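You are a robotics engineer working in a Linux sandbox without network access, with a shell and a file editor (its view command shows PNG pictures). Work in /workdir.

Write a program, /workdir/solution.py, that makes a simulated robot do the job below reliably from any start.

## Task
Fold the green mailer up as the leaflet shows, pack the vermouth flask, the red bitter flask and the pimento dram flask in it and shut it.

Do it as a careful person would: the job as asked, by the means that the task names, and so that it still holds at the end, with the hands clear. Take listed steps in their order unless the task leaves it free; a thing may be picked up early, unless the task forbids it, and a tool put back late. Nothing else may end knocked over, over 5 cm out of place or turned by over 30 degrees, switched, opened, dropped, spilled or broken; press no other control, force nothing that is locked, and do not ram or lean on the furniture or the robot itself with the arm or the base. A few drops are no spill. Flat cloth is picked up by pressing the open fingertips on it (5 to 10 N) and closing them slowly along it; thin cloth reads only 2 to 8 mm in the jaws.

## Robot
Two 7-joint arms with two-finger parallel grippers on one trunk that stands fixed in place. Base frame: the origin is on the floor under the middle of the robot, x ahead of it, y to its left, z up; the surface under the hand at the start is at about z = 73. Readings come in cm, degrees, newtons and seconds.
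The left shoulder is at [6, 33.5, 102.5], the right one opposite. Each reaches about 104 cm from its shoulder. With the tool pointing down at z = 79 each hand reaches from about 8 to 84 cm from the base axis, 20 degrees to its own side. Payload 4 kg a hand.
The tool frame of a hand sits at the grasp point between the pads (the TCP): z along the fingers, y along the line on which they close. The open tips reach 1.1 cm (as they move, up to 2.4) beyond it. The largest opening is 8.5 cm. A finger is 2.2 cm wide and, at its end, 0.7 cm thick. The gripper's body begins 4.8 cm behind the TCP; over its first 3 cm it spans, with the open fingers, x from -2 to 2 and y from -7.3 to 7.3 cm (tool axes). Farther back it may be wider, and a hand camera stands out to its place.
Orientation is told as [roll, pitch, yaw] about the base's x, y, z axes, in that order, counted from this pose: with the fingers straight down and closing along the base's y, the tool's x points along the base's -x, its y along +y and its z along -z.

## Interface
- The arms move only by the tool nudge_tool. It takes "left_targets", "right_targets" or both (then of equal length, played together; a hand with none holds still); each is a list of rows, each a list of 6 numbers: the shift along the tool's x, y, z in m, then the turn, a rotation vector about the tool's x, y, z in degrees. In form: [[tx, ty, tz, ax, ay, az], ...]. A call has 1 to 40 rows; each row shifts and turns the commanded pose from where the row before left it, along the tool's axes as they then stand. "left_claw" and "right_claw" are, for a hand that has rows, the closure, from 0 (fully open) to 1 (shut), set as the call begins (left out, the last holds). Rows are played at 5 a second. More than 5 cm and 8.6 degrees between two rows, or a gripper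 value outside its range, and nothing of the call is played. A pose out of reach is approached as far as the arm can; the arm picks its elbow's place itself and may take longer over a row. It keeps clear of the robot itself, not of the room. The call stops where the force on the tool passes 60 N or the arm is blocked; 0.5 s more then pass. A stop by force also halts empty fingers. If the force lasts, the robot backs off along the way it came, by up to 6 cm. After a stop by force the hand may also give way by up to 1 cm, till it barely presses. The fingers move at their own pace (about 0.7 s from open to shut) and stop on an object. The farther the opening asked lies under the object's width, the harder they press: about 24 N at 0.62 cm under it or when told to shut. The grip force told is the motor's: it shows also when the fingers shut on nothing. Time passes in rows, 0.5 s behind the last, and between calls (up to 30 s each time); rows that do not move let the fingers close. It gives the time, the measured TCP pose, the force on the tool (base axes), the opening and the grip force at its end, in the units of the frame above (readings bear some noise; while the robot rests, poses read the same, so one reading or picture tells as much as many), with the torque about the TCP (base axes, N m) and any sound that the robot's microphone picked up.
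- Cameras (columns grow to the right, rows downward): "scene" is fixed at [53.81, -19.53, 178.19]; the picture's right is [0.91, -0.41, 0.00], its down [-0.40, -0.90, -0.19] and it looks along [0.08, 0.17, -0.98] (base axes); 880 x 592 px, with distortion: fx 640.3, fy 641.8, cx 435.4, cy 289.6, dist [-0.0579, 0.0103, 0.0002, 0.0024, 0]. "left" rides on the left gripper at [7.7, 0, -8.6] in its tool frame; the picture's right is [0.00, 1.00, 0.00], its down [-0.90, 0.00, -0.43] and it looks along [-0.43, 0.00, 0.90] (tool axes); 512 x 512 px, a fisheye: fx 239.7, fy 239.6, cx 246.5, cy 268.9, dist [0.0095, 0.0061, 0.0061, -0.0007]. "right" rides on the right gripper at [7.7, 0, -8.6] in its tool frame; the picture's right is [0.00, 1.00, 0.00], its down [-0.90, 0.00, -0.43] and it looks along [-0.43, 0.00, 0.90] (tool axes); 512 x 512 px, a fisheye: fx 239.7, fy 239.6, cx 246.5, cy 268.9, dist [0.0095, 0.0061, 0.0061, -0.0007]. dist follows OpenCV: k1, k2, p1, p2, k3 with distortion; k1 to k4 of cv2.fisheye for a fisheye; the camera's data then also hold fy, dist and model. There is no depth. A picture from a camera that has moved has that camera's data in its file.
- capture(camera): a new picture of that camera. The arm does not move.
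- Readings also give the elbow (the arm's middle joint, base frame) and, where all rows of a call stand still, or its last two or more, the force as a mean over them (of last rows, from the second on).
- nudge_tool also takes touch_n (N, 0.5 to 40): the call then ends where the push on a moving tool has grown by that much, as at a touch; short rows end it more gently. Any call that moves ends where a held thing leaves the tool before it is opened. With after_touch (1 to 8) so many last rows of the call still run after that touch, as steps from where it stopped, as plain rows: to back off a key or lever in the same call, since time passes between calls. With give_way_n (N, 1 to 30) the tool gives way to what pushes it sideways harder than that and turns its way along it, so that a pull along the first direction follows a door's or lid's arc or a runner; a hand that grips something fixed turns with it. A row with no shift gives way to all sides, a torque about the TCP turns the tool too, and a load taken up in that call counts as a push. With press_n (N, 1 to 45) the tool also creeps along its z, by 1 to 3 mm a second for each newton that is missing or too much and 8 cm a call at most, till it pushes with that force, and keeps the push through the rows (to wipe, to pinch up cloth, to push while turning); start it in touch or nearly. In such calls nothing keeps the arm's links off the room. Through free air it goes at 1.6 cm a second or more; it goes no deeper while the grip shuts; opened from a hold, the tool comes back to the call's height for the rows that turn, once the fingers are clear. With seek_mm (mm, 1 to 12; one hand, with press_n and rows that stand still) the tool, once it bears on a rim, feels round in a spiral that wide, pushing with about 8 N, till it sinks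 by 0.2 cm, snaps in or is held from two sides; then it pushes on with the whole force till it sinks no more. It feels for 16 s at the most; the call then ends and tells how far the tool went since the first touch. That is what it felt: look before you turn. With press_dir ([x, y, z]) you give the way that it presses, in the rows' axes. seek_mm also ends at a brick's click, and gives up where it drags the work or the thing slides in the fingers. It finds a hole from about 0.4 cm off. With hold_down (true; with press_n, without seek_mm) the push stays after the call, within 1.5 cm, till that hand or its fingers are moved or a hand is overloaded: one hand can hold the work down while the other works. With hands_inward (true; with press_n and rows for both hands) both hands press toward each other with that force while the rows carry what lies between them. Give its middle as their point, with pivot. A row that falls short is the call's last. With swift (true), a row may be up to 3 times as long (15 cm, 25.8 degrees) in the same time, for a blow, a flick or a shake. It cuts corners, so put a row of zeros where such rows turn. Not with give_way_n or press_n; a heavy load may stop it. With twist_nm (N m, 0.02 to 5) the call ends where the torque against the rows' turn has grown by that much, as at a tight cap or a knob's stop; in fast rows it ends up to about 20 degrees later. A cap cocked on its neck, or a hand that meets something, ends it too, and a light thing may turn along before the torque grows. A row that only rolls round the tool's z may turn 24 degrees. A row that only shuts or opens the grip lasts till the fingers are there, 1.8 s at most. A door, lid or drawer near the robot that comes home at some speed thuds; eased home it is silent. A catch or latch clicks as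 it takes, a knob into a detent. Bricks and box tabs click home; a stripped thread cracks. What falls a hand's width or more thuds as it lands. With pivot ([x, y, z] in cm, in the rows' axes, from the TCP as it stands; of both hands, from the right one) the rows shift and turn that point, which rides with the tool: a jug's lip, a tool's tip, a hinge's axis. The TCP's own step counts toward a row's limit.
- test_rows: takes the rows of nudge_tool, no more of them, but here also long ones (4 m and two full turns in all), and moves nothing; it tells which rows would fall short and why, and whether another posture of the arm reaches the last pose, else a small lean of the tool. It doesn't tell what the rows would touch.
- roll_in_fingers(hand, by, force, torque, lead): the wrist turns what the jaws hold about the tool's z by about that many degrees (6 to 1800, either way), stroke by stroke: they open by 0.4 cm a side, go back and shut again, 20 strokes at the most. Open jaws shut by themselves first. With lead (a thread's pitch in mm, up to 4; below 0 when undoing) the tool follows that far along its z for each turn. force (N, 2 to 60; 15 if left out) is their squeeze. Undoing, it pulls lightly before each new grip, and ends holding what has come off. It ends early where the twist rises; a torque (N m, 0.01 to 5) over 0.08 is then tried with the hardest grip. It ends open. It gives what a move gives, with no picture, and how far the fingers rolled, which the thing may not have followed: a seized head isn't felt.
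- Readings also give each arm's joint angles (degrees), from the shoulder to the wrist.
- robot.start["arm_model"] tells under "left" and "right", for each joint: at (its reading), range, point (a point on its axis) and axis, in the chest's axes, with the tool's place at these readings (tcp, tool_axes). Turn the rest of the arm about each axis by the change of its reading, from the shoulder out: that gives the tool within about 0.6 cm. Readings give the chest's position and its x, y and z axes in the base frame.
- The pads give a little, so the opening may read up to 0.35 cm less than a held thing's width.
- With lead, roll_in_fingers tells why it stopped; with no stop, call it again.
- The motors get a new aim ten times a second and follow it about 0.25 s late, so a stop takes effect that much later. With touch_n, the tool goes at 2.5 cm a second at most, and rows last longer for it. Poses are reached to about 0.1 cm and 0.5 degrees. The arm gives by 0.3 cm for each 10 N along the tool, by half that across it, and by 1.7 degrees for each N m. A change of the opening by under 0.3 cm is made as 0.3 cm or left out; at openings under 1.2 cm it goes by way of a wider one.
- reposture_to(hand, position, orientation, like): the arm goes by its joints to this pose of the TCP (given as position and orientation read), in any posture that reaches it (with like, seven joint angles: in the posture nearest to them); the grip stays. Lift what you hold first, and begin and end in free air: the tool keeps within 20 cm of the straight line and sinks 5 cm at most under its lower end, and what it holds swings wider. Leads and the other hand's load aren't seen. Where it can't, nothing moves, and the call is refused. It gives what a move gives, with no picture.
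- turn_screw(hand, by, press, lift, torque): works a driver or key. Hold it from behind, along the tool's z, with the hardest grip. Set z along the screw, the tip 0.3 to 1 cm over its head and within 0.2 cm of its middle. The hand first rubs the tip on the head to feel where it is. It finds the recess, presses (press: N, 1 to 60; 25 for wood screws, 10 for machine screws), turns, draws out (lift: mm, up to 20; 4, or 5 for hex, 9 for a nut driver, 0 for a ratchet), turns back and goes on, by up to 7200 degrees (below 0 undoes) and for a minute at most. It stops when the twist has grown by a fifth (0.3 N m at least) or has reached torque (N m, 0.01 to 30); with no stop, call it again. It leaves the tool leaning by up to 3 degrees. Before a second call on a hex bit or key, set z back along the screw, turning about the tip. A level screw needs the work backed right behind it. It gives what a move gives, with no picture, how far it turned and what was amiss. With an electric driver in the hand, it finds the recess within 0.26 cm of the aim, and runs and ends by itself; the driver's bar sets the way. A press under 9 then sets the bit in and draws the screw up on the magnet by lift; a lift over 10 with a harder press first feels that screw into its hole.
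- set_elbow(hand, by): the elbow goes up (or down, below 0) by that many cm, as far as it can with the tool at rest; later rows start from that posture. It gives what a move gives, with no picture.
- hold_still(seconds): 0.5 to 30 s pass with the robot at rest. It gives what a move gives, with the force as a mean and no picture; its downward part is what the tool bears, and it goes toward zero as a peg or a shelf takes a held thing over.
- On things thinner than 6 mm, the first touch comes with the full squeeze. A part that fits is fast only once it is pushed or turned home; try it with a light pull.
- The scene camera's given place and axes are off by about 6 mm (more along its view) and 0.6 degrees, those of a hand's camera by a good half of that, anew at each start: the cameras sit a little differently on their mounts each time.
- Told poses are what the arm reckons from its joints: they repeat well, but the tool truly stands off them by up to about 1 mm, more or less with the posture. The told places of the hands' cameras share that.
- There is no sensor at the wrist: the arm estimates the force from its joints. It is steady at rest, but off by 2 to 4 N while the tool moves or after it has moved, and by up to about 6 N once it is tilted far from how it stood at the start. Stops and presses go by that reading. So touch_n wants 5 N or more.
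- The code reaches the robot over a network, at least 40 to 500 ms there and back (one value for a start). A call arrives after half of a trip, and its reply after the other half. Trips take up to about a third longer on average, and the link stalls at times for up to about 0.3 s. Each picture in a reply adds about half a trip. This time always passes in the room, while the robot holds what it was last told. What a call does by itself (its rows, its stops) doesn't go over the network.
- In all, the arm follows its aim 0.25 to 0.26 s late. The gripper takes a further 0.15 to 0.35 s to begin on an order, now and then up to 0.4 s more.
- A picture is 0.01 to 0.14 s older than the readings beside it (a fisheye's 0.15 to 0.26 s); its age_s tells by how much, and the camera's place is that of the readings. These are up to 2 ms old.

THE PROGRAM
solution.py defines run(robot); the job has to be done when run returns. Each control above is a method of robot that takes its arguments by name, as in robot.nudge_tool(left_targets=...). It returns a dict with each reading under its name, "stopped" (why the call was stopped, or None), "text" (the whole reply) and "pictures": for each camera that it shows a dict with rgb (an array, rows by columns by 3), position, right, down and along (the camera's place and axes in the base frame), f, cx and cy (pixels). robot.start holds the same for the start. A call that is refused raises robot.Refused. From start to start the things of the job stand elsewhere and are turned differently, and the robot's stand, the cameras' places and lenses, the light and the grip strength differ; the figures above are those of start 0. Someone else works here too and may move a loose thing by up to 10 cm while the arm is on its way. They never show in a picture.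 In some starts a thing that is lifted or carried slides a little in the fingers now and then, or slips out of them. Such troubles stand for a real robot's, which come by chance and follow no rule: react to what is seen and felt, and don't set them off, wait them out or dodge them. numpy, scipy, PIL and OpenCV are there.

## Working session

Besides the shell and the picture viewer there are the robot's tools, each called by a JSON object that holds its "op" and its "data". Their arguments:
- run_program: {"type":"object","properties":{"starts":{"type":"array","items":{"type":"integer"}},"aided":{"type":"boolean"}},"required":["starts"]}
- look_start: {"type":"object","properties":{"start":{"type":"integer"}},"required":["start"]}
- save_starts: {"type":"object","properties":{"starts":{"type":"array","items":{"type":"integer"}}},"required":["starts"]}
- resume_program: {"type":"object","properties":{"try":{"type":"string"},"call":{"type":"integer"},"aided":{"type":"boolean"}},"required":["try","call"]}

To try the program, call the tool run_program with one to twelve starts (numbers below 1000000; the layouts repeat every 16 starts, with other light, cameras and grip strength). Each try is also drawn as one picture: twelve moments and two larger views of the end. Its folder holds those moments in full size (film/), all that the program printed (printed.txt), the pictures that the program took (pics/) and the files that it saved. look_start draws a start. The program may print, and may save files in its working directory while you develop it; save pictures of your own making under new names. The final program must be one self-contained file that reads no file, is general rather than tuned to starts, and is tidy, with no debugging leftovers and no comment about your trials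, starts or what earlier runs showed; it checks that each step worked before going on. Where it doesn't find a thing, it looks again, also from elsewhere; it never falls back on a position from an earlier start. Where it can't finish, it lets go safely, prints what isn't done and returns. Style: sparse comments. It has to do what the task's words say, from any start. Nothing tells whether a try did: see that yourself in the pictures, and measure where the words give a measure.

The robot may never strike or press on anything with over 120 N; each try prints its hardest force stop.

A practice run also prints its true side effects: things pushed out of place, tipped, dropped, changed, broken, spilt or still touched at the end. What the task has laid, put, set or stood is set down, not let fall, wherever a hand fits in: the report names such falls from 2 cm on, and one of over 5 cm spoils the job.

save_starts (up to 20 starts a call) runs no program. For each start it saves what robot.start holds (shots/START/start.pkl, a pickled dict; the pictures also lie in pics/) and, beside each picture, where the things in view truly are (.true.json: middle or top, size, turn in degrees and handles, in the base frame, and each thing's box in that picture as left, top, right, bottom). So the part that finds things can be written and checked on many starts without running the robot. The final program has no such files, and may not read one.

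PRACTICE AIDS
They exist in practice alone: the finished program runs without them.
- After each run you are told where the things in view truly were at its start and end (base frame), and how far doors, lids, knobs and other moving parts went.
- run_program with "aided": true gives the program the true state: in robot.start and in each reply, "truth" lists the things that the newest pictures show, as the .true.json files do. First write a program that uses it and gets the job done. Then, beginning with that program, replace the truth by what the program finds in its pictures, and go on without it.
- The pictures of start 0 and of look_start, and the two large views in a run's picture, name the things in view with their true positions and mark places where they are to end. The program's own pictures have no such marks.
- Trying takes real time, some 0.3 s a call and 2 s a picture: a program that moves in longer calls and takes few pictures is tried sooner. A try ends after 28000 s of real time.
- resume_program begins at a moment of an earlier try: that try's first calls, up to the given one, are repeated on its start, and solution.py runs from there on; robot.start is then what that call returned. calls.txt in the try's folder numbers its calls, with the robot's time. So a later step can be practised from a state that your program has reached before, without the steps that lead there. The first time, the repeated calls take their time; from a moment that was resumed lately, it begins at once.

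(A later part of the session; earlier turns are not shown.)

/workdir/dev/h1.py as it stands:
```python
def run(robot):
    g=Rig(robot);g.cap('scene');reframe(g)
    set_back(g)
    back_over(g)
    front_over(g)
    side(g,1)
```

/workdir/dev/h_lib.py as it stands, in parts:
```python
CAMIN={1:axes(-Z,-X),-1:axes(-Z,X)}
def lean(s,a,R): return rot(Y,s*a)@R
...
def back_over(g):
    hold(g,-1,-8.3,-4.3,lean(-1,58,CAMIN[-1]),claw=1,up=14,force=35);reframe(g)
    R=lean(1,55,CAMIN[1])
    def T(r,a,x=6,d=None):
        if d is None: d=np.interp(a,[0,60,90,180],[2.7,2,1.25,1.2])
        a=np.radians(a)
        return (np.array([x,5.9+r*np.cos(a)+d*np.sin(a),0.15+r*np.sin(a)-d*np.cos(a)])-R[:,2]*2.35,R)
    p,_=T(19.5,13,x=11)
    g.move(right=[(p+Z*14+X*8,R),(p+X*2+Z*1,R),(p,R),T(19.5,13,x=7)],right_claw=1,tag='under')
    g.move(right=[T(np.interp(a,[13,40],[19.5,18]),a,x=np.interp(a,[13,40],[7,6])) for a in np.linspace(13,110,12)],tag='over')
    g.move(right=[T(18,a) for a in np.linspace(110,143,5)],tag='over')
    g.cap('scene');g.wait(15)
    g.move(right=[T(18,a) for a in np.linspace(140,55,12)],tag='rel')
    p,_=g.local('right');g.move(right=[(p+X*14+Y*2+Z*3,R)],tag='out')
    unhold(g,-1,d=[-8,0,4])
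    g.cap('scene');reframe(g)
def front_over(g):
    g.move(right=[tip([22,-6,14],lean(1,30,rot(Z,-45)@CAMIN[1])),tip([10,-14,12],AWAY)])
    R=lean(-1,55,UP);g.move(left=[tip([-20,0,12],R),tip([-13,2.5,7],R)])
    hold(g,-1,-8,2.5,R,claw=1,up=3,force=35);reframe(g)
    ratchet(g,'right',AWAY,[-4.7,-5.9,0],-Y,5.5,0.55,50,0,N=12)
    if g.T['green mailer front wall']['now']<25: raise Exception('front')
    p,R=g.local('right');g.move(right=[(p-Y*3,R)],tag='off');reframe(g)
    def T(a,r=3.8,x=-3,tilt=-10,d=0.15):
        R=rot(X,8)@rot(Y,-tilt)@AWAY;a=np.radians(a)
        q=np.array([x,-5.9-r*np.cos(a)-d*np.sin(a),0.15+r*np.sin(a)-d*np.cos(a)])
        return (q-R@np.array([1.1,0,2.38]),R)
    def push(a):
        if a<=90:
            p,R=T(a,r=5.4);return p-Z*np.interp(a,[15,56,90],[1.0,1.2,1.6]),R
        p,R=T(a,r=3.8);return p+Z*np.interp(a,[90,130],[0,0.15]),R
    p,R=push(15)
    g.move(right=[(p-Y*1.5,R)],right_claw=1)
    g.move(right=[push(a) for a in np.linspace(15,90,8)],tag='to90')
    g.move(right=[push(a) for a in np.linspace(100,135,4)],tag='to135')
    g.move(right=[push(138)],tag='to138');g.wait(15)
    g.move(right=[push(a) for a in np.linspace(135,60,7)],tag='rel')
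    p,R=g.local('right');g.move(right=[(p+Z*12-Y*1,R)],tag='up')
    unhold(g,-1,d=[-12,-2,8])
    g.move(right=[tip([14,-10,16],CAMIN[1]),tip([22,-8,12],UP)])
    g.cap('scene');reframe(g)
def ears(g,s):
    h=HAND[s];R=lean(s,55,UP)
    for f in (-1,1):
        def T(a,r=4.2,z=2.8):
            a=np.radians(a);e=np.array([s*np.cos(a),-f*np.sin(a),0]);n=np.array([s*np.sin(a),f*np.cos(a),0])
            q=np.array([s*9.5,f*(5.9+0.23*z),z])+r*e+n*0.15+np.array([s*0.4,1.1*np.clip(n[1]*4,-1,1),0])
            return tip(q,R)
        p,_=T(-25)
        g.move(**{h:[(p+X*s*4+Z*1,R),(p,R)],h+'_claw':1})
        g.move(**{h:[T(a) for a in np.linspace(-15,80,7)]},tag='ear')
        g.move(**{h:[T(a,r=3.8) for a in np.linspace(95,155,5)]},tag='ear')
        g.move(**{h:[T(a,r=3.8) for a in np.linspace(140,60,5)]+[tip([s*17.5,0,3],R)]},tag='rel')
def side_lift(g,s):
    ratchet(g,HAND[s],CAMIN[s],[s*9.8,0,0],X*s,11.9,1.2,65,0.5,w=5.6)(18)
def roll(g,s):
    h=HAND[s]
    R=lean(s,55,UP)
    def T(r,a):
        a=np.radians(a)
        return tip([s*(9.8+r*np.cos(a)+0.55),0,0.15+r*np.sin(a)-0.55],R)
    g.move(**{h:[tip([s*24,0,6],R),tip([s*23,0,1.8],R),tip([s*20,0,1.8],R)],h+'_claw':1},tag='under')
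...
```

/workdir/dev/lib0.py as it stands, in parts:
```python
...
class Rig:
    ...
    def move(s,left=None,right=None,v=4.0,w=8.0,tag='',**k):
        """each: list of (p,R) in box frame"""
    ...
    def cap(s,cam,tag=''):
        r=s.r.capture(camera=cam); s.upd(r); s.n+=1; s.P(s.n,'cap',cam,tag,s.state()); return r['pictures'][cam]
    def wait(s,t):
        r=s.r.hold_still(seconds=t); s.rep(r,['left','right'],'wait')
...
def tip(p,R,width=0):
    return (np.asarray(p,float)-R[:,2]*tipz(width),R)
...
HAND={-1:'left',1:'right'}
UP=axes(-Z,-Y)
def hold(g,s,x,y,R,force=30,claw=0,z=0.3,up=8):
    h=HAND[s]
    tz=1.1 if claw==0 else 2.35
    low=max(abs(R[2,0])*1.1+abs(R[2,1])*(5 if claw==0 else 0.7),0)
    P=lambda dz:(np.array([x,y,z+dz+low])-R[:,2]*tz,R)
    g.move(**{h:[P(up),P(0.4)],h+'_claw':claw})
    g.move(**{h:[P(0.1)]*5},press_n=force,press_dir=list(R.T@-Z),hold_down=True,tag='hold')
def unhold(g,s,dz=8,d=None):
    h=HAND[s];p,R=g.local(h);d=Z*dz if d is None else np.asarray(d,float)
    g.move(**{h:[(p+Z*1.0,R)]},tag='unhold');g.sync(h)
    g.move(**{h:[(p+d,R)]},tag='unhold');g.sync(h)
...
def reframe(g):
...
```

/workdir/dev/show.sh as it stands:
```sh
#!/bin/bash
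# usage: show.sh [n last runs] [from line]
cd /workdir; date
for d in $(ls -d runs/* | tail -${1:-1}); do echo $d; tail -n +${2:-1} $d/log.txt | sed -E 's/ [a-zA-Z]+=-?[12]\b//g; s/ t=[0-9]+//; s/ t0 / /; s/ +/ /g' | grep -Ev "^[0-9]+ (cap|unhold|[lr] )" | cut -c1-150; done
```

View /workdir/start0/pics/000_scene.png

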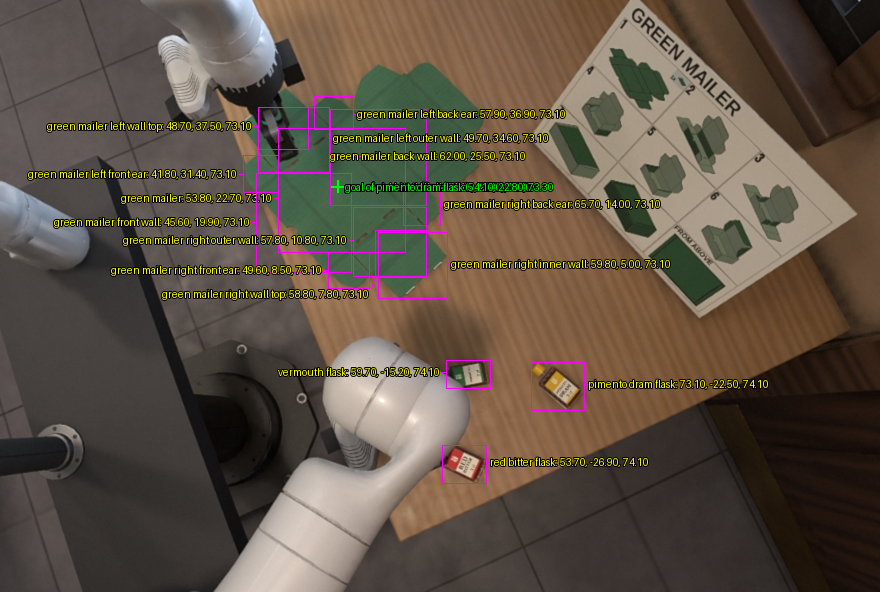

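```bash
cd /workdir; ls runs/018_start1 runs/018_start1/film runs/018_start1/pics; cat runs/018_start1/log.txt | sed -E 's/ [a-zA-Z]+=-?[12]\b//g; s/ t0 / /; s/ +/ /g' | cut -c1-150; cat dev/mont.py dev/cam.py; cat runs/018_start1/printed.txt | tail -30
```

```text
runs/018_start1:
calls.txt
film
film.png
log.txt
pics
printed.txt
replies.pkl
solution.py

runs/018_start1/film:
00_0s.png
01_11s.png
02_25s.png
03_41s.png
04_62s.png
05_77s.png
06_88s.png
07_117s.png
08_131s.png
09_152s.png
10_171s.png
11_187s.png

runs/018_start1/pics:
000_left.json
000_left.png
000_right.json
000_right.png
000_scene.json
000_scene.png
001_scene.json
001_scene.png
015_scene.json
015_scene.png
023_scene.json
023_scene.png
031_scene.json
031_scene.png
056_scene.json
056_scene.png
071_scene.json
071_scene.png
080_right.json
080_right.png
088_right.json
088_right.png
096_right.json
096_right.png
103_scene.json
103_scene.png
1 cap scene box 42.6,16.0,73.1 -94 
2 t=6 r 12.00,-14.05,14.37 f0,1,0 w8.5 | box 0.0,0.0,0.1 -94 
3 t=9 l 2.72,8.57,3.19 f-2,0,-1 w0.0 | 
4 hold t=11 l 2.69,8.61,2.79 f-6,-6,35 w0.0 | box 0.0,0.0,0.2 -94 
5 at t=13 r 4.94,-12.82,2.12 f0,0,1 w5.0 | 
6 ratchet t=18 r 5.01,-6.07,13.77 f1,-4,-2 w5.0 | box -0.0,2.2,4.7 -94 t50 F=6 B=50 lo=3 ro=3 
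7 rel t=20 r 5.06,-14.01,5.25 f-1,1,-0 w5.0 | box -0.0,0.3,2.0 -94 t18 B=18 ro=4 
8 t=22 r 16.97,-13.98,17.23 f0,-1,1 w5.0 | B=18 ro=4 
9 unhold t=23 l 2.65,8.69,2.85 f-3,-0,15 w0.0 | B=18 
10 unhold t=25 l 2.70,8.58,18.07 f-1,1,-2 w0.0 | B=18 
11 cap scene B=18
12 t=28 l -10.25,-4.35,2.87 f-3,0,-1 w0.0 | box -0.1,-0.4,0.2 -94 B=17 
13 hold t=29 l -10.31,-4.33,2.37 f-6,2,33 w0.0 | box 0.0,-0.4,0.1 -94 B=17 
14 under t=35 r 8.97,25.50,3.36 f-1,2,0 w0.0 | box 0.0,0.0,0.1 -93 B=17 
15 over t=39 r 7.87,0.93,18.76 f1,4,0 w0.0 | box 0.0,0.0,0.1 -94 B=104 L=9 
16 over t=41 r 7.93,-7.72,13.30 f-3,3,2 w0.0 | B=135 L=11 
17 cap scene B=135 L=11
18 wait t=57 l -10.30,-3.94,2.36 f-6,2,36 w0.0 r 7.93,-7.71,13.30 f-2,3,2 w0.0 | B=135 L=11 
19 rel t=60 r 7.91,17.94,14.90 f-0,1,-1 w0.0 | B=78 
20 out t=62 r 21.84,19.86,18.02 f-2,3,0 w0.0 | B=78 
21 unhold t=62 l -10.33,-3.94,2.42 f-4,1,14 w0.0 | B=78 
22 unhold t=64 l -18.27,-3.92,5.95 f-3,2,-2 w0.0 | box -0.2,-0.1,0.1 -93 B=78 
23 cap scene B=78
24 t=68 r 9.96,-14.04,14.37 f1,-1,1 w0.0 | box 0.0,0.0,0.1 -93 B=78 
25 t=72 l -14.91,2.49,8.34 f-4,3,0 w0.0 | B=78 
26 t=73 l -9.79,2.43,2.61 f-1,2,1 w0.0 | B=78 
27 hold t=75 l -9.84,2.43,2.16 f-6,-1,36 w0.0 | B=78 
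28 at t=77 r -4.87,-12.81,2.12 f-1,-2,3 w5.0 | B=78 
29 ratchet t=82 r -4.83,-11.21,4.49 f-1,-11,3 w5.1 | box 0.1,0.5,0.1 -92 F=41 B=77 
30 off t=83 r -4.69,-13.21,4.44 f-1,2,-0 w5.0 | F=16 B=77 
31 t=84 r -2.42,-13.16,2.56 f-1,0,1 w0.0 | box 0.0,0.0,0.1 -92 F=16 B=77 
32 to90 t=87 r -2.39,-6.96,6.15 f-2,-5,3 w0.0 | F=98 B=77 
33 to135 t=88 r -2.32,-4.38,5.38 f0,-9,4 w0.0 | F=136 B=77 lfe=-3 rfe=-3 
34 to138 t=89 r -2.32,-4.29,5.28 f-0,-9,5 w0.0 | F=138 B=77 lfe=-6 rfe=-6 
35 wait t=105 l -9.90,2.47,2.16 f-4,4,34 w0.0 r -2.29,-4.21,5.24 f-1,-8,4 w0.0 | box -0.0,0.1,0.1 -91 F=139 B=77 lfe=-8 rfe=-8 
36 rel t=107 r -2.37,-9.19,5.74 f-1,1,-1 w0.0 | F=83 B=77 
37 up t=108 r -2.43,-10.44,17.67 f0,0,-0 w0.0 | F=83 B=77 
38 unhold t=110 l -9.92,2.47,2.17 f-4,5,14 w0.0 | F=83 B=77 
39 unhold t=111 l -21.74,0.03,9.59 f-3,2,-1 w0.0 | box -0.2,-0.1,0.1 -91 F=82 B=77 
40 t=117 r 22.14,-7.55,14.62 f0,-0,0 w0.0 | 
41 cap scene 
42 t=121 l -4.31,-3.98,14.87 f-3,3,-3 w0.0 | box 0.0,0.0,0.1 -91 F=82 B=77 
43 t=122 l -3.34,-1.01,3.22 f-1,1,-0 w0.0 | F=82 B=77 
44 hold t=124 l -3.42,-1.01,2.82 f-4,-2,35 w0.0 | F=82 B=77 
45 t=127 r 15.84,-9.00,4.41 f0,2,1 w0.0 | F=82 B=77 
46 ear t=129 r 13.09,-2.54,4.48 f1,2,0 w0.0 | F=87 B=77 rfe=75 
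47 ear t=131 r 8.84,-3.01,4.39 f1,3,0 w0.0 | F=78 B=77 rfe=142 
48 rel t=133 r 19.95,0.56,4.75 f-1,-0,0 w0.0 | F=78 B=77 rfe=72 
49 t=135 r 16.16,10.12,4.54 f0,2,1 w0.0 | F=78 B=77 
50 ear t=138 r 13.14,3.92,4.53 f1,2,-2 w0.0 | F=78 B=80 rfe=72 rbe=70 
51 ear t=140 r 8.88,4.39,4.42 f-0,0,-2 w0.0 | F=78 B=69 rfe=72 rbe=154 
52 rel t=142 r 19.81,0.53,4.64 f-2,2,-1 w0.0 | F=78 B=66 rfe=72 rbe=79 
53 cap scene F=78 B=66 rfe=72 rbe=79
54 at t=147 r 23.41,0.43,2.20 f-0,-0,0 w5.7 | box 0.1,0.0,0.1 -91 F=78 B=66 rfe=72 rbe=79 
55 ratchet t=152 r 16.33,0.53,11.40 f4,0,1 w5.7 | F=77 B=66 rfe=73 rbe=79 ro=42 rt=30 ri=13 
56 rel t=154 r 24.65,0.49,4.31 f-1,0,-0 w5.7 | F=77 B=66 rfe=72 ro=17 rt=11 
57 under t=157 r 22.30,0.55,3.44 f-0,1,-0 w0.0 | F=77 B=66 rfe=72 rbe=79 ro=17 rt=11 
58 up t=160 r 14.41,0.60,11.43 f1,3,-2 w0.0 | F=75 B=66 rfe=81 rbe=79 ro=64 rt=22 ri=7 
59 open t=161 r 13.76,0.65,9.73 f1,2,-0 w5.2 | F=75 B=66 rfe=84 rbe=82 ro=74 rt=22 ri=7 
60 cap right F=75 B=66 rfe=84 rbe=82 ro=74 rt=22 ri=7
61 roll15 t=163 r 12.50,0.61,10.29 f-0,0,-1 w5.2 | F=75 B=66 rfe=87 rbe=86 ro=82 rt=20 ri=7 
62 roll30 t=164 r 11.30,0.65,10.25 f-1,-0,-0 w5.2 | F=75 B=66 rfe=89 rbe=90 ro=89 rt=21 ri=7 
63 roll45 t=164 r 10.13,0.62,9.96 f0,1,2 w5.2 | F=75 B=66 rfe=98 rbe=98 ro=92 rt=26 ri=10 
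64 roll70 t=165 r 9.29,0.73,8.12 f1,-0,5 w5.2 | F=75 B=66 rfe=97 rbe=101 ro=91 rt=48 ri=15 
65 roll90 t=166 r 8.88,0.73,7.12 f-1,1,4 w5.2 | F=75 B=66 rfe=97 rbe=100 ro=91 rt=43 ri=41 
66 roll110 t=168 r 8.42,0.73,6.46 f1,-0,9 w5.3 | F=75 B=67 rfe=108 rbe=102 ro=95 rt=28 ri=75 
67 roll t=170 r 7.43,0.76,5.83 f-0,-4,21 w5.8 | F=75 B=66 rfe=90 rbe=90 ro=90 rt=15 ri=99 
68 cap right F=75 B=66 rfe=90 rbe=90 ro=90 rt=15 ri=100
69 close t=171 r 7.52,0.73,5.81 f-4,-3,23 w5.6 | F=75 B=67 rfe=89 rbe=89 ro=90 rt=14 ri=103 
70 close t=173 r 7.62,0.73,5.89 f-10,-1,19 w5.4 | F=75 B=67 rfe=89 rbe=89 ro=90 rt=13 ri=104 
71 close t=175 r 7.88,0.73,6.23 f-11,-3,23 w4.8 | F=75 B=68 rfe=89 rbe=89 ro=90 rt=14 ri=105 
72 close t=176 r 8.35,0.71,6.80 f-5,-3,32 w3.5 | F=75 B=68 rfe=90 rbe=89 ro=90 rt=14 ri=106 
73 close t=177 r 8.36,0.71,6.79 f-9,-3,31 w3.5 | F=75 B=68 rfe=89 rbe=89 ro=90 rt=14 ri=106 
74 pinch t=179 r 8.36,0.71,6.79 f-12,-2,30 w3.5 | F=75 B=69 rfe=89 rbe=89 ro=90 rt=14 ri=107 
75 cap right F=75 B=69 rfe=89 rbe=89 ro=90 rt=13 ri=107
76 open t=182 r 8.48,0.72,6.84 f3,-1,1 w3.2 | F=75 B=70 rfe=90 rbe=89 ro=90 rt=13 ri=109 
77 up t=183 r 9.82,0.66,12.02 f-0,1,-1 w2.6 | box 0.2,0.0,0.1 -92 F=75 B=70 rfe=75 rbe=79 ro=51 rt=20 ri=64 LEFT
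78 t=185 r 20.09,-4.04,16.40 f-1,0,2 w2.6 | F=75 B=70 rfe=75 rbe=79 rt=20 ri=64 
79 unhold t=186 l -3.41,-0.95,2.84 f-4,1,8 w0.0 | box 0.1,0.0,0.1 -92 F=75 B=70 rfe=75 rbe=79 rt=20 ri=64 
80 unhold t=187 l -9.39,-3.06,16.45 f-2,2,0 w0.0 | F=75 rfe=75 ro=51 rt=20 ri=64 
81 cap scene F=75 rfe=75 ro=51 rt=20 ri=64
import sys,glob,cv2,numpy as np,os
# usage: mont.py run(or -1) cols scale [crop x0,y0,x1,y1] names...
a=sys.argv[1:]
runs=sorted(glob.glob('/workdir/runs/*'))
d=runs[int(a[0])] if a[0].startswith('-') else glob.glob('/workdir/runs/'+a[0]+'*')[0]
cols=int(a[1]);sc=float(a[2]);a=a[3:]
crop=None
if ',' in a[0]: crop=[int(x) for x in a[0].split(',')];a=a[1:]
fs=[]
for n in a: fs+=sorted(glob.glob(d+'/pics/'+n+'.png')) or sorted(glob.glob(d+'/'+n))
ims=[]
for f in fs:
    im=cv2.imread(f)
    if crop: im=im[crop[1]:crop[3],crop[0]:crop[2]]
    im=cv2.resize(im,None,fx=sc,fy=sc,interpolation=cv2.INTER_CUBIC if sc>1 else cv2.INTER_AREA)
    im=(255*(im/255.)**0.75).astype(np.uint8)
    cv2.putText(im,os.path.basename(f)[:-4],(3,14),0,0.5,(0,255,255),1);ims.append(im)
H=max(i.shape[0] for i in ims);W=max(i.shape[1] for i in ims)
rows=-(-len(ims)//cols);out=np.zeros((rows*H,cols*W,3),np.uint8)
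for k,im in enumerate(ims): out[k//cols*H:k//cols*H+im.shape[0],k%cols*W:k%cols*W+im.shape[1]]=im
cv2.imwrite('/workdir/pics/a.jpg',out,[1,90]);print(d,out.shape)
import json, cv2, numpy as np
def load(path):
    c=json.load(open(path.replace('.png','.json')))
    c['rgb']=cv2.imread(path)[:,:,::-1].copy()
    return c
def project(c,P):
    P=np.asarray(P,float)
    d=P-np.array(c['position'])
    x=d@np.array(c['right']);y=d@np.array(c['down']);z=d@np.array(c['along'])
    k=c['dist']
    if c['model']=='fisheye':
        r=np.hypot(x,y)+1e-9;t=np.arctan2(r,z)
        td=t*(1+k[0]*t**2+k[1]*t**4+k[2]*t**6+k[3]*t**8)
        u,v=x/r*td,y/r*td
    else:
        a,b=x/z,y/z;r2=a*a+b*b;s=1+k[0]*r2+k[1]*r2**2+k[4]*r2**3
        u=a*s+2*k[2]*a*b+k[3]*(r2+2*a*a);v=b*s+k[2]*(r2+2*b*b)+2*k[3]*a*b
    return np.stack([c['f']*u+c['cx'],c['fy']*v+c['cy']],-1)
```

```bash
cd /workdir; python3 dev/mont.py 018 2 1.0 056_scene 071_scene 088_right 096_right
```

```text
/workdir/runs/018_start1 (1184, 1760, 3)
```

View /workdir/pics/a.jpg

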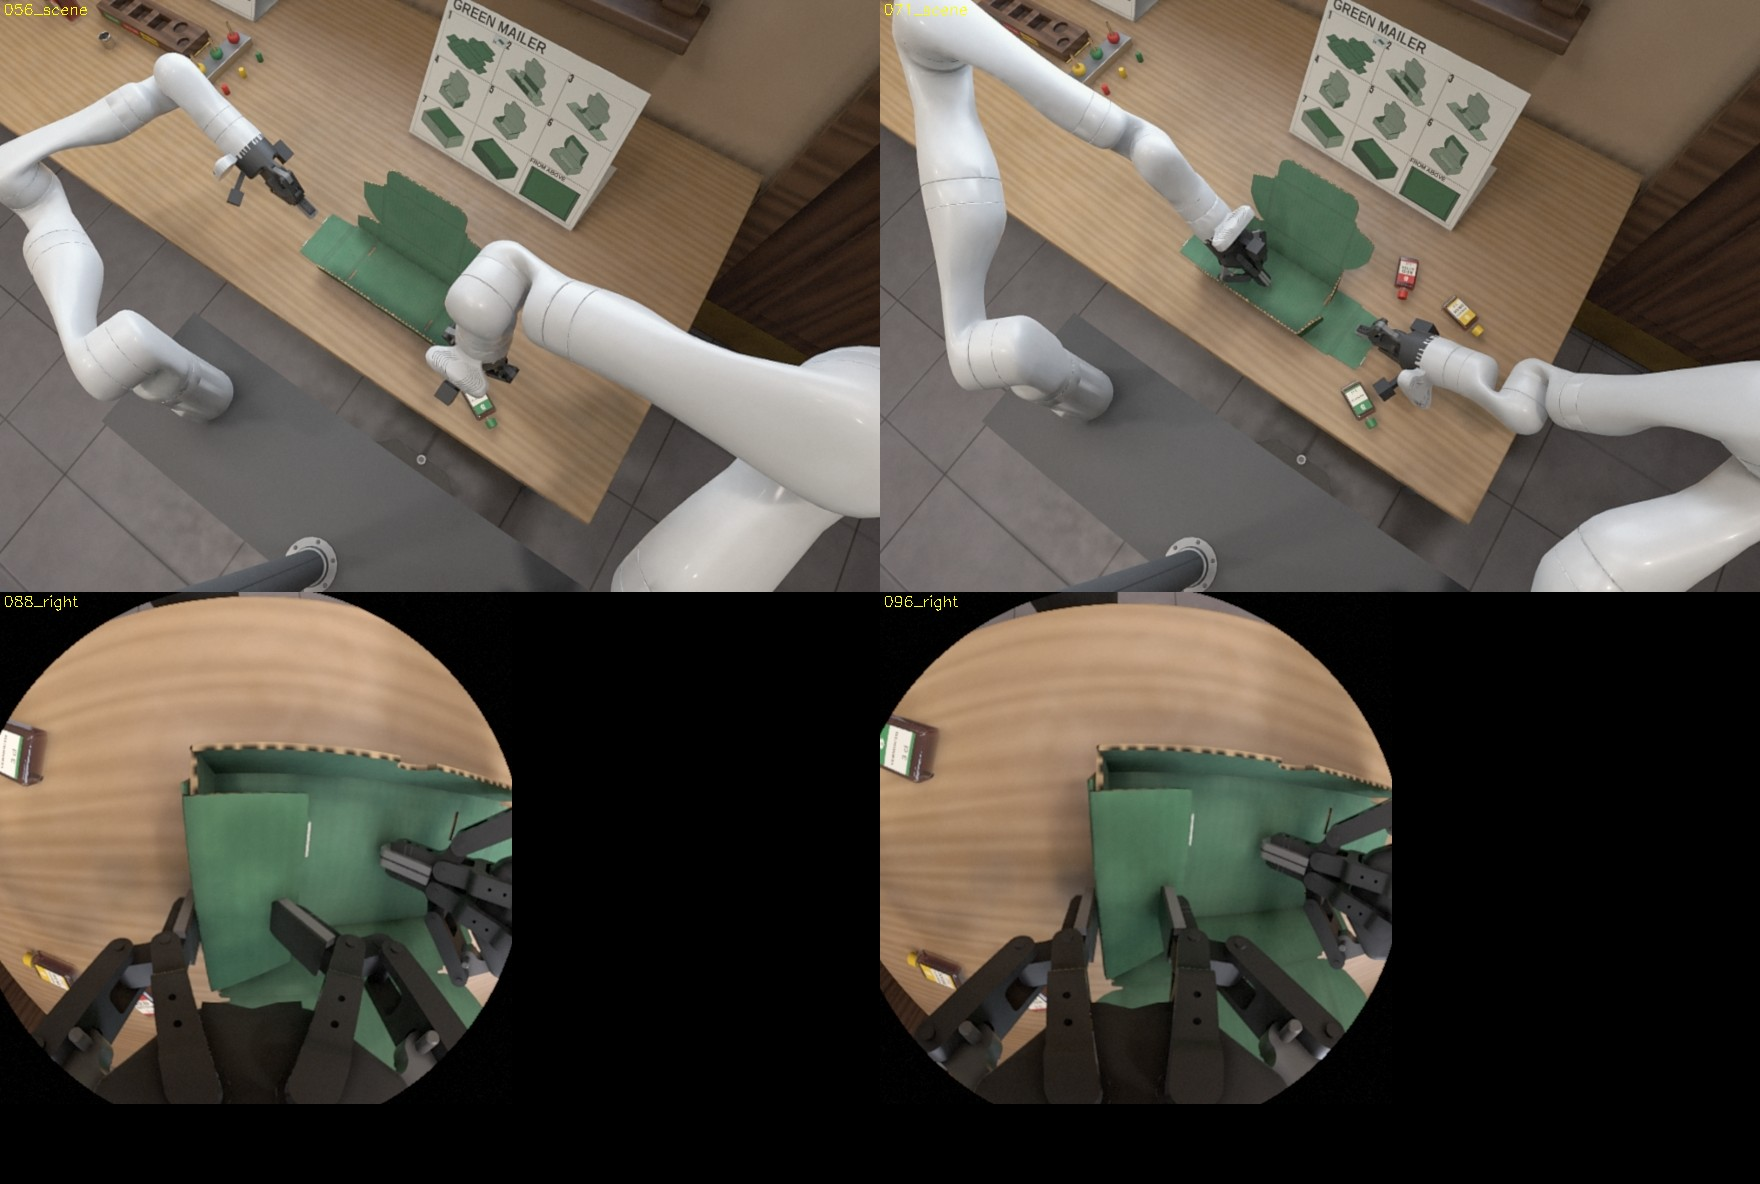

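```bash
cd /workdir; cp dev/h_lib.py dev/k_lib.py; python3 - <<'E'
s=open('dev/k_lib.py').read()
s=s.replace("""    g.move(right=[T(18,a) for a in np.linspace(110,143,5)],tag='over')
    g.cap('scene');g.wait(15)
    g.move(right=[T(18,a) for a in np.linspace(140,55,12)],tag='rel')
""","""    g.move(right=[T(18,a) for a in np.linspace(110,135,4)],tag='over')
    g.move(right=[T(18,a) for a in np.linspace(130,62,9)],tag='rel')
    unhold(g,-1,d=[-8,0,4])
    hold(g,-1,-17,2,lean(-1,45,CAMIN[-1]),claw=1,up=3,force=35);reframe(g)
    g.move(right=[T(18,a) for a in np.linspace(70,143,10)],tag='over')
    for a in (150,155,160): g.move(right=[T(18,a)],tag='over')
    g.wait(10)
    g.move(right=[T(18,a) for a in np.linspace(155,65,12)],tag='rel')
""")
s=s.replace("""    g.move(right=[push(138)],tag='to138');g.wait(15)
    g.move(right=[push(a) for a in np.linspace(135,60,7)],tag='rel')""","""    for a in (142,148,154): g.move(right=[push(a)],tag='to%d'%a)
    g.wait(10)
    g.move(right=[push(a) for a in np.linspace(145,70,7)],tag='rel')""")
a=s.index('def ears');b=s.index('def side_lift')
s=s[:a]+'''def ears(g,s):
    h=HAND[s];R=lean(s,55,UP)
    for f in (-1,1):
        def T(a,r=4.0,z=2.0):
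            a=np.radians(a);e=np.array([s*np.cos(a),-f*np.sin(a),0]);n=np.array([s*np.sin(a),f*np.cos(a),0])
            q=np.array([s*9.5,f*(5.9+0.08*z),z])+r*e+n*0.15+np.array([s*0.4,1.1*np.clip(n[1]*4,-1,1),0])
            return tip(q,R)
        p,_=T(-40)
        g.move(**{h:[(p+X*s*4+Z*1,R),(p,R)],h+'_claw':1})
        g.move(**{h:[T(a) for a in np.linspace(-25,80,8)]},tag='ear')
        g.move(**{h:[T(a,r=3.6) for a in np.linspace(95,165,6)]},tag='ear')
        g.wait(8)
        g.move(**{h:[T(a,r=3.6) for a in np.linspace(150,70,5)]+[tip([s*17.5,0,3],R)]},tag='rel')
def erect(g,s):
    h=HAND[s];R=CAMIN[s]
    g.move(**{h:[tip([s*17,0,9],lean(s,30,UP)),tip([s*12,0,10],R,7)],h+'_claw':1-7/8.5})
    g.move(**{h:[tip([s*9.6,0,7],R,7),tip([s*9.6,0,5.8],R,7)]},tag='erect')
    g.move(**{h:[tip([s*9.6,0,5.2],R,7)]*3,h+'_claw':1-5.6/8.5},tag='erect')
    g.move(**{h:[tip([s*9.6,0,8],R,5.6),tip([s*18,0,8],R,5.6)]},tag='up')
'''+s[b:]
s=s.replace("""    ears(g,s)
    g.cap('scene');reframe(g)
""","""    ears(g,s)
    erect(g,s)
    g.cap('scene');reframe(g)
""")
open('dev/k_lib.py','w').write(s)
E
cat dev/lib0.py dev/k_lib.py dev/h1.py > solution.py
```

```text
(no output)
```

{"op": "run_program", "data": {"starts": [1], "aided": true}}

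```text
start 1: the program ran to its end; ended at 220 s after 97 calls; force stops 0; side effects: none; picture: runs/020_start1/film.png
truly, at the start (base frame, cm): green mailer middle [42.6, 16.0, 73.1], turned -94.0 degrees; vermouth flask middle [31.9, -9.3, 74.1], turned 152.0 degrees; green mailer inside top [43.0, 16.0, 73.3], turned -94.0 degrees; red bitter flask middle [57.6, -3.6, 74.1], turned 110.0 degrees; pimento dram flask middle [56.7, -16.8, 74.1], turned 165.0 degrees; green mailer right inner wall middle [41.4, -2.7, 73.1], turned to 0.0 degrees (shut 90.0, open 0.0); green mailer right wall top middle [41.6, 0.4, 73.1], turned to 0.0 degrees (shut 90.0, open 0.0); green mailer right back ear middle [50.3, 3.4, 73.1], turned to 0.0 degrees (shut 90.0, open 0.0); green mailer right lid wing middle [59.1, 4.2, 73.1], turned to 0.0 degrees (shut 90.0, open 0.0); green mailer right outer wall middle [41.8, 3.5, 73.1], turned to -0.0 degrees (shut 90.0, open 0.0); green mailer left outer wall middle [43.4, 28.6, 73.1], turned to -0.0 degrees (shut 90.0, open 0.0); green mailer left wall top middle [43.5, 31.7, 73.1], turned to 0.0 degrees (shut 90.0, open 0.0); green mailer left back ear middle [51.8, 27.6, 73.1], turned to 0.0 degrees (shut 90.0, open 0.0); green mailer left inner wall middle [43.7, 34.7, 73.1], turned to 0.0 degrees (shut 90.0, open 0.0); green mailer left front ear middle [34.8, 28.6, 73.1], turned to -0.0 degrees (shut 90.0, open 0.0); green mailer back wall middle [51.2, 15.5, 73.1], turned to -0.0 degrees (shut 90.0, open 0.0)
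truly, at the end (base frame, cm): green mailer middle [43.0, 16.4, 73.1], turned -91.0 degrees; vermouth flask middle [34.9, -9.8, 74.1], turned 155.0 degrees; green mailer inside top [43.4, 16.4, 73.3], turned -91.0 degrees; red bitter flask middle [57.6, -3.6, 74.1], turned 110.0 degrees; pimento dram flask middle [56.7, -16.8, 74.1], turned 165.0 degrees; green mailer left lid wing middle [50.4, 27.0, 84.4], turned to 0.0 degrees (shut 90.0, open 0.0); green mailer tuck flap middle [50.4, 16.3, 92.4], turned to 0.9 degrees (shut 90.0, open 0.0); green mailer left front ear middle [36.2, 28.6, 75.6], turned to -16.6 degrees (shut 90.0, open 0.0); green mailer lid middle [50.2, 16.3, 84.3], turned to 10.0 degrees (shut 90.0, open 0.0); green mailer right lid wing middle [49.9, 5.6, 84.4], turned to 0.2 degrees (shut 90.0, open 0.0); green mailer right inner wall middle [42.5, -2.3, 73.3], turned to -1.6 degrees (shut 90.0, open 0.0); green mailer front wall middle [36.6, 16.6, 75.8], turned to 80.1 degrees (shut 90.0, open 0.0); green mailer left outer wall middle [43.3, 29.0, 73.2], turned to 0.1 degrees (shut 90.0, open 0.0); green mailer right front ear middle [38.9, 6.9, 76.2], turned to 87.8 degrees (shut 90.0, open 0.0); green mailer left back ear middle [49.7, 28.4, 75.7], turned to -1.0 degrees (shut 90.0, open 0.0); green mailer right wall top middle [42.6, 0.8, 73.2], turned to 2.8 degrees (shut 90.0, open 0.0)
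truly, parts that move: green mailer right inner wall turns from 90 (shut) to 0 (open) degrees: 0 at the start, -1.6 to 0 on the way, -1.6 at the end; green mailer right wall top turns from 90 (shut) to 0 (open) degrees: 0 at the start, 0 to 2.8 on the way, 2.8 at the end; green mailer right back ear turns from 90 (shut) to 0 (open) degrees: 0 at the start, -1.1 to 161.6 on the way, 88.9 at the end; green mailer right lid wing turns from 90 (shut) to 0 (open) degrees: 0 at the start, 0 to 0.2 on the way, 0.2 at the end; green mailer right outer wall turns from 90 (shut) to 0 (open) degrees: -0 at the start, -0 to 3.4 on the way, 0.6 at the end; green mailer left outer wall turns from 90 (shut) to 0 (open) degrees: -0 at the start, -0 to 2.6 on the way, 0.1 at the end; green mailer left wall top turns from 90 (shut) to 0 (open) degrees: 0 at the start, -0.5 to 0 on the way, -0.4 at the end; green mailer left back ear turns from 90 (shut) to 0 (open) degrees: 0 at the start, -7.5 to 0 on the way, -1 at the end
```

```bash
cd /workdir; dev/show.sh 1 14
```

```text
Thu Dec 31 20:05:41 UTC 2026
runs/020_start1
14 under r 9.05,25.47,3.35 f-2,1,0 w0.0 | box 0.0,0.0,0.1 -94 B=17 
15 over r 7.90,0.90,18.76 f2,3,0 w0.0 | B=104 L=9 
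16 over r 7.87,-5.96,15.08 f-2,3,0 w0.0 | B=129 L=9 
17 rel r 7.98,16.06,16.51 f-1,1,-1 w0.0 | box 0.1,0.0,0.1 -94 B=62 
21 hold l -18.56,2.03,2.68 f-6,-3,35 w0.0 | box -0.1,-0.1,0.2 -94 B=62 
22 over r 7.99,-7.77,13.29 f-2,3,2 w0.0 | box 0.0,0.0,0.2 -94 L=11 
23 over r 7.99,-9.05,11.65 f-2,5,1 w0.0 | L=18 lbe=-3 
24 over r 7.96,-9.90,10.22 f-2,4,1 w0.0 | L=23 lbe=-5 
25 over r 8.00,-10.62,8.78 f-3,4,2 w0.0 | L=29 lbe=-7 
26 wait l -18.46,2.19,2.68 f-6,-3,35 w0.0 r 8.00,-10.64,8.81 f-2,3,2 w0.0 | L=28 lbe=-8 
27 rel r 7.87,15.18,17.04 f-3,1,-0 w0.0 | B=83 L=14 
28 out r 21.80,17.23,20.05 f-2,2,-0 w0.0 | B=83 L=14 
35 hold l -9.96,2.37,2.15 f-4,-2,35 w0.0 | box 0.1,0.1,0.1 -94 B=83 L=14 
36 at r -4.80,-12.76,2.13 f1,-4,4 w5.0 | box 0.0,0.0,0.1 -94 B=83 L=14 
37 ratchet r -4.86,-11.13,4.74 f0,-13,2 w5.1 | box -0.0,0.4,0.1 -92 F=43 B=82 L=14 
38 off r -4.79,-13.34,4.45 f-1,1,0 w5.0 | F=18 B=82 L=14 
40 to90 r -2.49,-7.09,6.05 f-0,-7,2 w0.0 | box -0.0,0.1,0.1 -92 F=96 B=82 L=14 
41 to135 r -2.49,-4.64,5.17 f-1,-8,3 w0.0 | F=135 B=82 L=14 
42 to142 r -2.48,-4.44,4.98 f0,-10,6 w0.0 | F=139 B=82 L=14 lfe=-7 rfe=-7 
43 to148 r -2.48,-4.28,4.83 f2,-11,8 w0.0 | F=142 B=82 L=14 lfe=-15 rfe=-15 
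44 to154 r -2.46,-4.15,4.66 f3,-13,11 w0.0 | F=145 B=82 L=14 lfe=-23 rfe=-23 
45 wait l -9.99,2.45,2.18 f-4,1,33 w0.0 r -2.47,-3.98,4.47 f2,-11,8 w0.0 | box -0.0,0.2,0.1 -91 F=148 B=82 L=14 lfe=-35 rfe=-35 
46 rel r -2.39,-8.59,5.85 f0,2,-1 w0.0 | F=88 B=82 L=14 lfe=-17 rfe=-17 
47 up r -2.52,-9.67,17.82 f-1,0,-1 w0.0 | F=88 B=82 L=14 lfe=-17 rfe=-17 
54 hold l -3.37,-1.09,2.81 f-5,-3,35 w0.0 | F=88 B=82 L=14 lfe=-17 rfe=-17 
56 ear r 12.97,-2.40,3.37 f0,1,-1 w0.0 | F=89 B=82 L=14 lfe=-17 rfe=75 
57 ear r 8.73,-3.30,3.37 f-1,4,0 w0.0 | F=79 B=82 L=14 lfe=-17 rfe=149 
58 wait l -3.36,-1.07,2.81 f-5,-2,35 w0.0 r 8.74,-3.28,3.35 f-1,3,1 w0.0 | F=79 B=82 L=14 lfe=-17 rfe=149 
59 rel r 19.90,0.39,4.50 f-2,1,0 w0.0 | F=79 B=82 L=14 lfe=-17 rfe=88 
61 ear r 13.18,3.51,3.50 f0,3,-0 w0.0 | F=79 B=82 lfe=-17 rfe=88 rbe=70 
62 ear r 8.89,4.49,3.45 f0,-0,1 w0.0 | F=79 B=68 lfe=-17 rfe=88 rbe=162 
63 wait l -3.35,-1.06,2.81 f-5,-2,35 w0.0 r 8.91,4.46,3.42 f1,0,0 w0.0 | F=79 B=68 lfe=-17 rfe=88 rbe=161 
64 rel r 19.85,0.42,4.50 f-1,2,-1 w0.0 | box -0.0,0.1,0.1 -91 F=79 B=68 lfe=-17 rfe=88 rbe=96 
66 erect r 10.02,0.53,7.48 f-1,0,3 w7.1 | F=79 B=69 lfe=-17 rfe=88 rbe=95 
67 erect r 9.91,0.70,7.29 f-0,-0,10 w5.6 | F=80 B=81 lfe=-17 rfe=88 rbe=97 
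68 up r 18.44,0.42,10.07 f-1,0,-0 w5.5 | F=80 B=78 lfe=-17 rfe=88 rbe=95 
70 at r 23.46,0.38,2.08 f1,-0,-0 w5.5 | box 0.0,0.0,0.1 -91 F=80 B=78 L=10 lfe=-17 rfe=88 
71 ratchet r 16.31,0.45,11.25 f1,1,-0 w5.5 | F=80 B=78 lfe=-17 rfe=88 rbe=95 rt=3 
72 rel r 24.72,0.40,4.15 f-1,0,0 w5.5 | F=80 B=78 L=10 lfe=-17 rfe=88 rt=3 
73 under r 22.33,0.43,3.32 f1,2,0 w0.0 | F=80 B=78 L=10 lfe=-17 rfe=88 rt=3 
74 up r 14.40,0.45,11.21 f1,3,0 w0.0 | F=80 B=78 lfe=-17 rfe=88 rbe=95 rt=3 
75 open r 13.83,0.44,9.60 f-0,2,0 w5.3 | F=80 B=78 lfe=-17 rfe=88 rbe=95 rt=3 
77 roll15 r 12.59,0.48,10.16 f1,1,-1 w5.3 | F=80 B=78 lfe=-17 rfe=88 rbe=95 rt=3 
78 roll30 r 11.34,0.56,10.21 f-0,1,-1 w5.3 | F=80 B=78 lfe=-17 rfe=88 rbe=95 rt=3 
79 roll45 r 10.14,0.56,9.79 f-1,1,1 w5.3 | F=80 B=78 L=10 lfe=-17 rfe=88 rbe=95 rt=3 
80 roll70 r 9.40,0.58,7.93 f-0,1,1 w5.3 | F=80 B=78 L=10 lfe=-17 rfe=88 rbe=95 rt=3 
81 roll90 r 9.03,0.56,6.84 f-0,1,1 w5.3 | F=80 B=78 lfe=-17 rfe=88 rbe=95 rt=3 
82 roll110 r 8.56,0.64,5.91 f-0,1,2 w5.3 | F=80 B=78 lfe=-17 rfe=88 rbe=95 rt=3 
83 roll r 7.80,0.60,4.57 f-1,1,1 w5.3 | F=80 B=78 lfe=-17 rfe=88 rbe=95 rt=3 
85 close r 8.29,0.64,4.31 f-2,1,0 w4.2 | F=80 B=78 lfe=-17 rfe=88 rbe=95 rt=3 
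86 close r 8.74,0.58,4.41 f-2,1,-1 w3.3 | F=80 B=78 lfe=-17 rfe=88 rbe=95 rt=3 
87 close r 9.14,0.61,4.45 f-1,0,0 w2.5 | F=80 B=78 lfe=-17 rfe=88 rbe=95 rt=3 
88 close r 9.46,0.56,4.52 f-2,0,-0 w1.8 | F=80 B=78 lfe=-17 rfe=88 rbe=95 rt=3 
89 close r 9.69,0.58,4.56 f-2,0,0 w1.3 | F=80 B=78 lfe=-17 rfe=88 rbe=92 rt=3 
90 pinch r 9.65,0.62,4.47 f-5,2,0 w0.3 | F=80 B=78 lfe=-17 rfe=88 rbe=88 rt=3 
92 open r 9.54,0.56,4.48 f-1,0,0 w2.6 | F=80 B=78 lfe=-17 rfe=88 rbe=89 rt=3 
93 up r 9.84,0.53,14.44 f-0,-1,1 w2.6 | F=80 B=78 L=10 lfe=-17 rfe=88 rbe=89 
```

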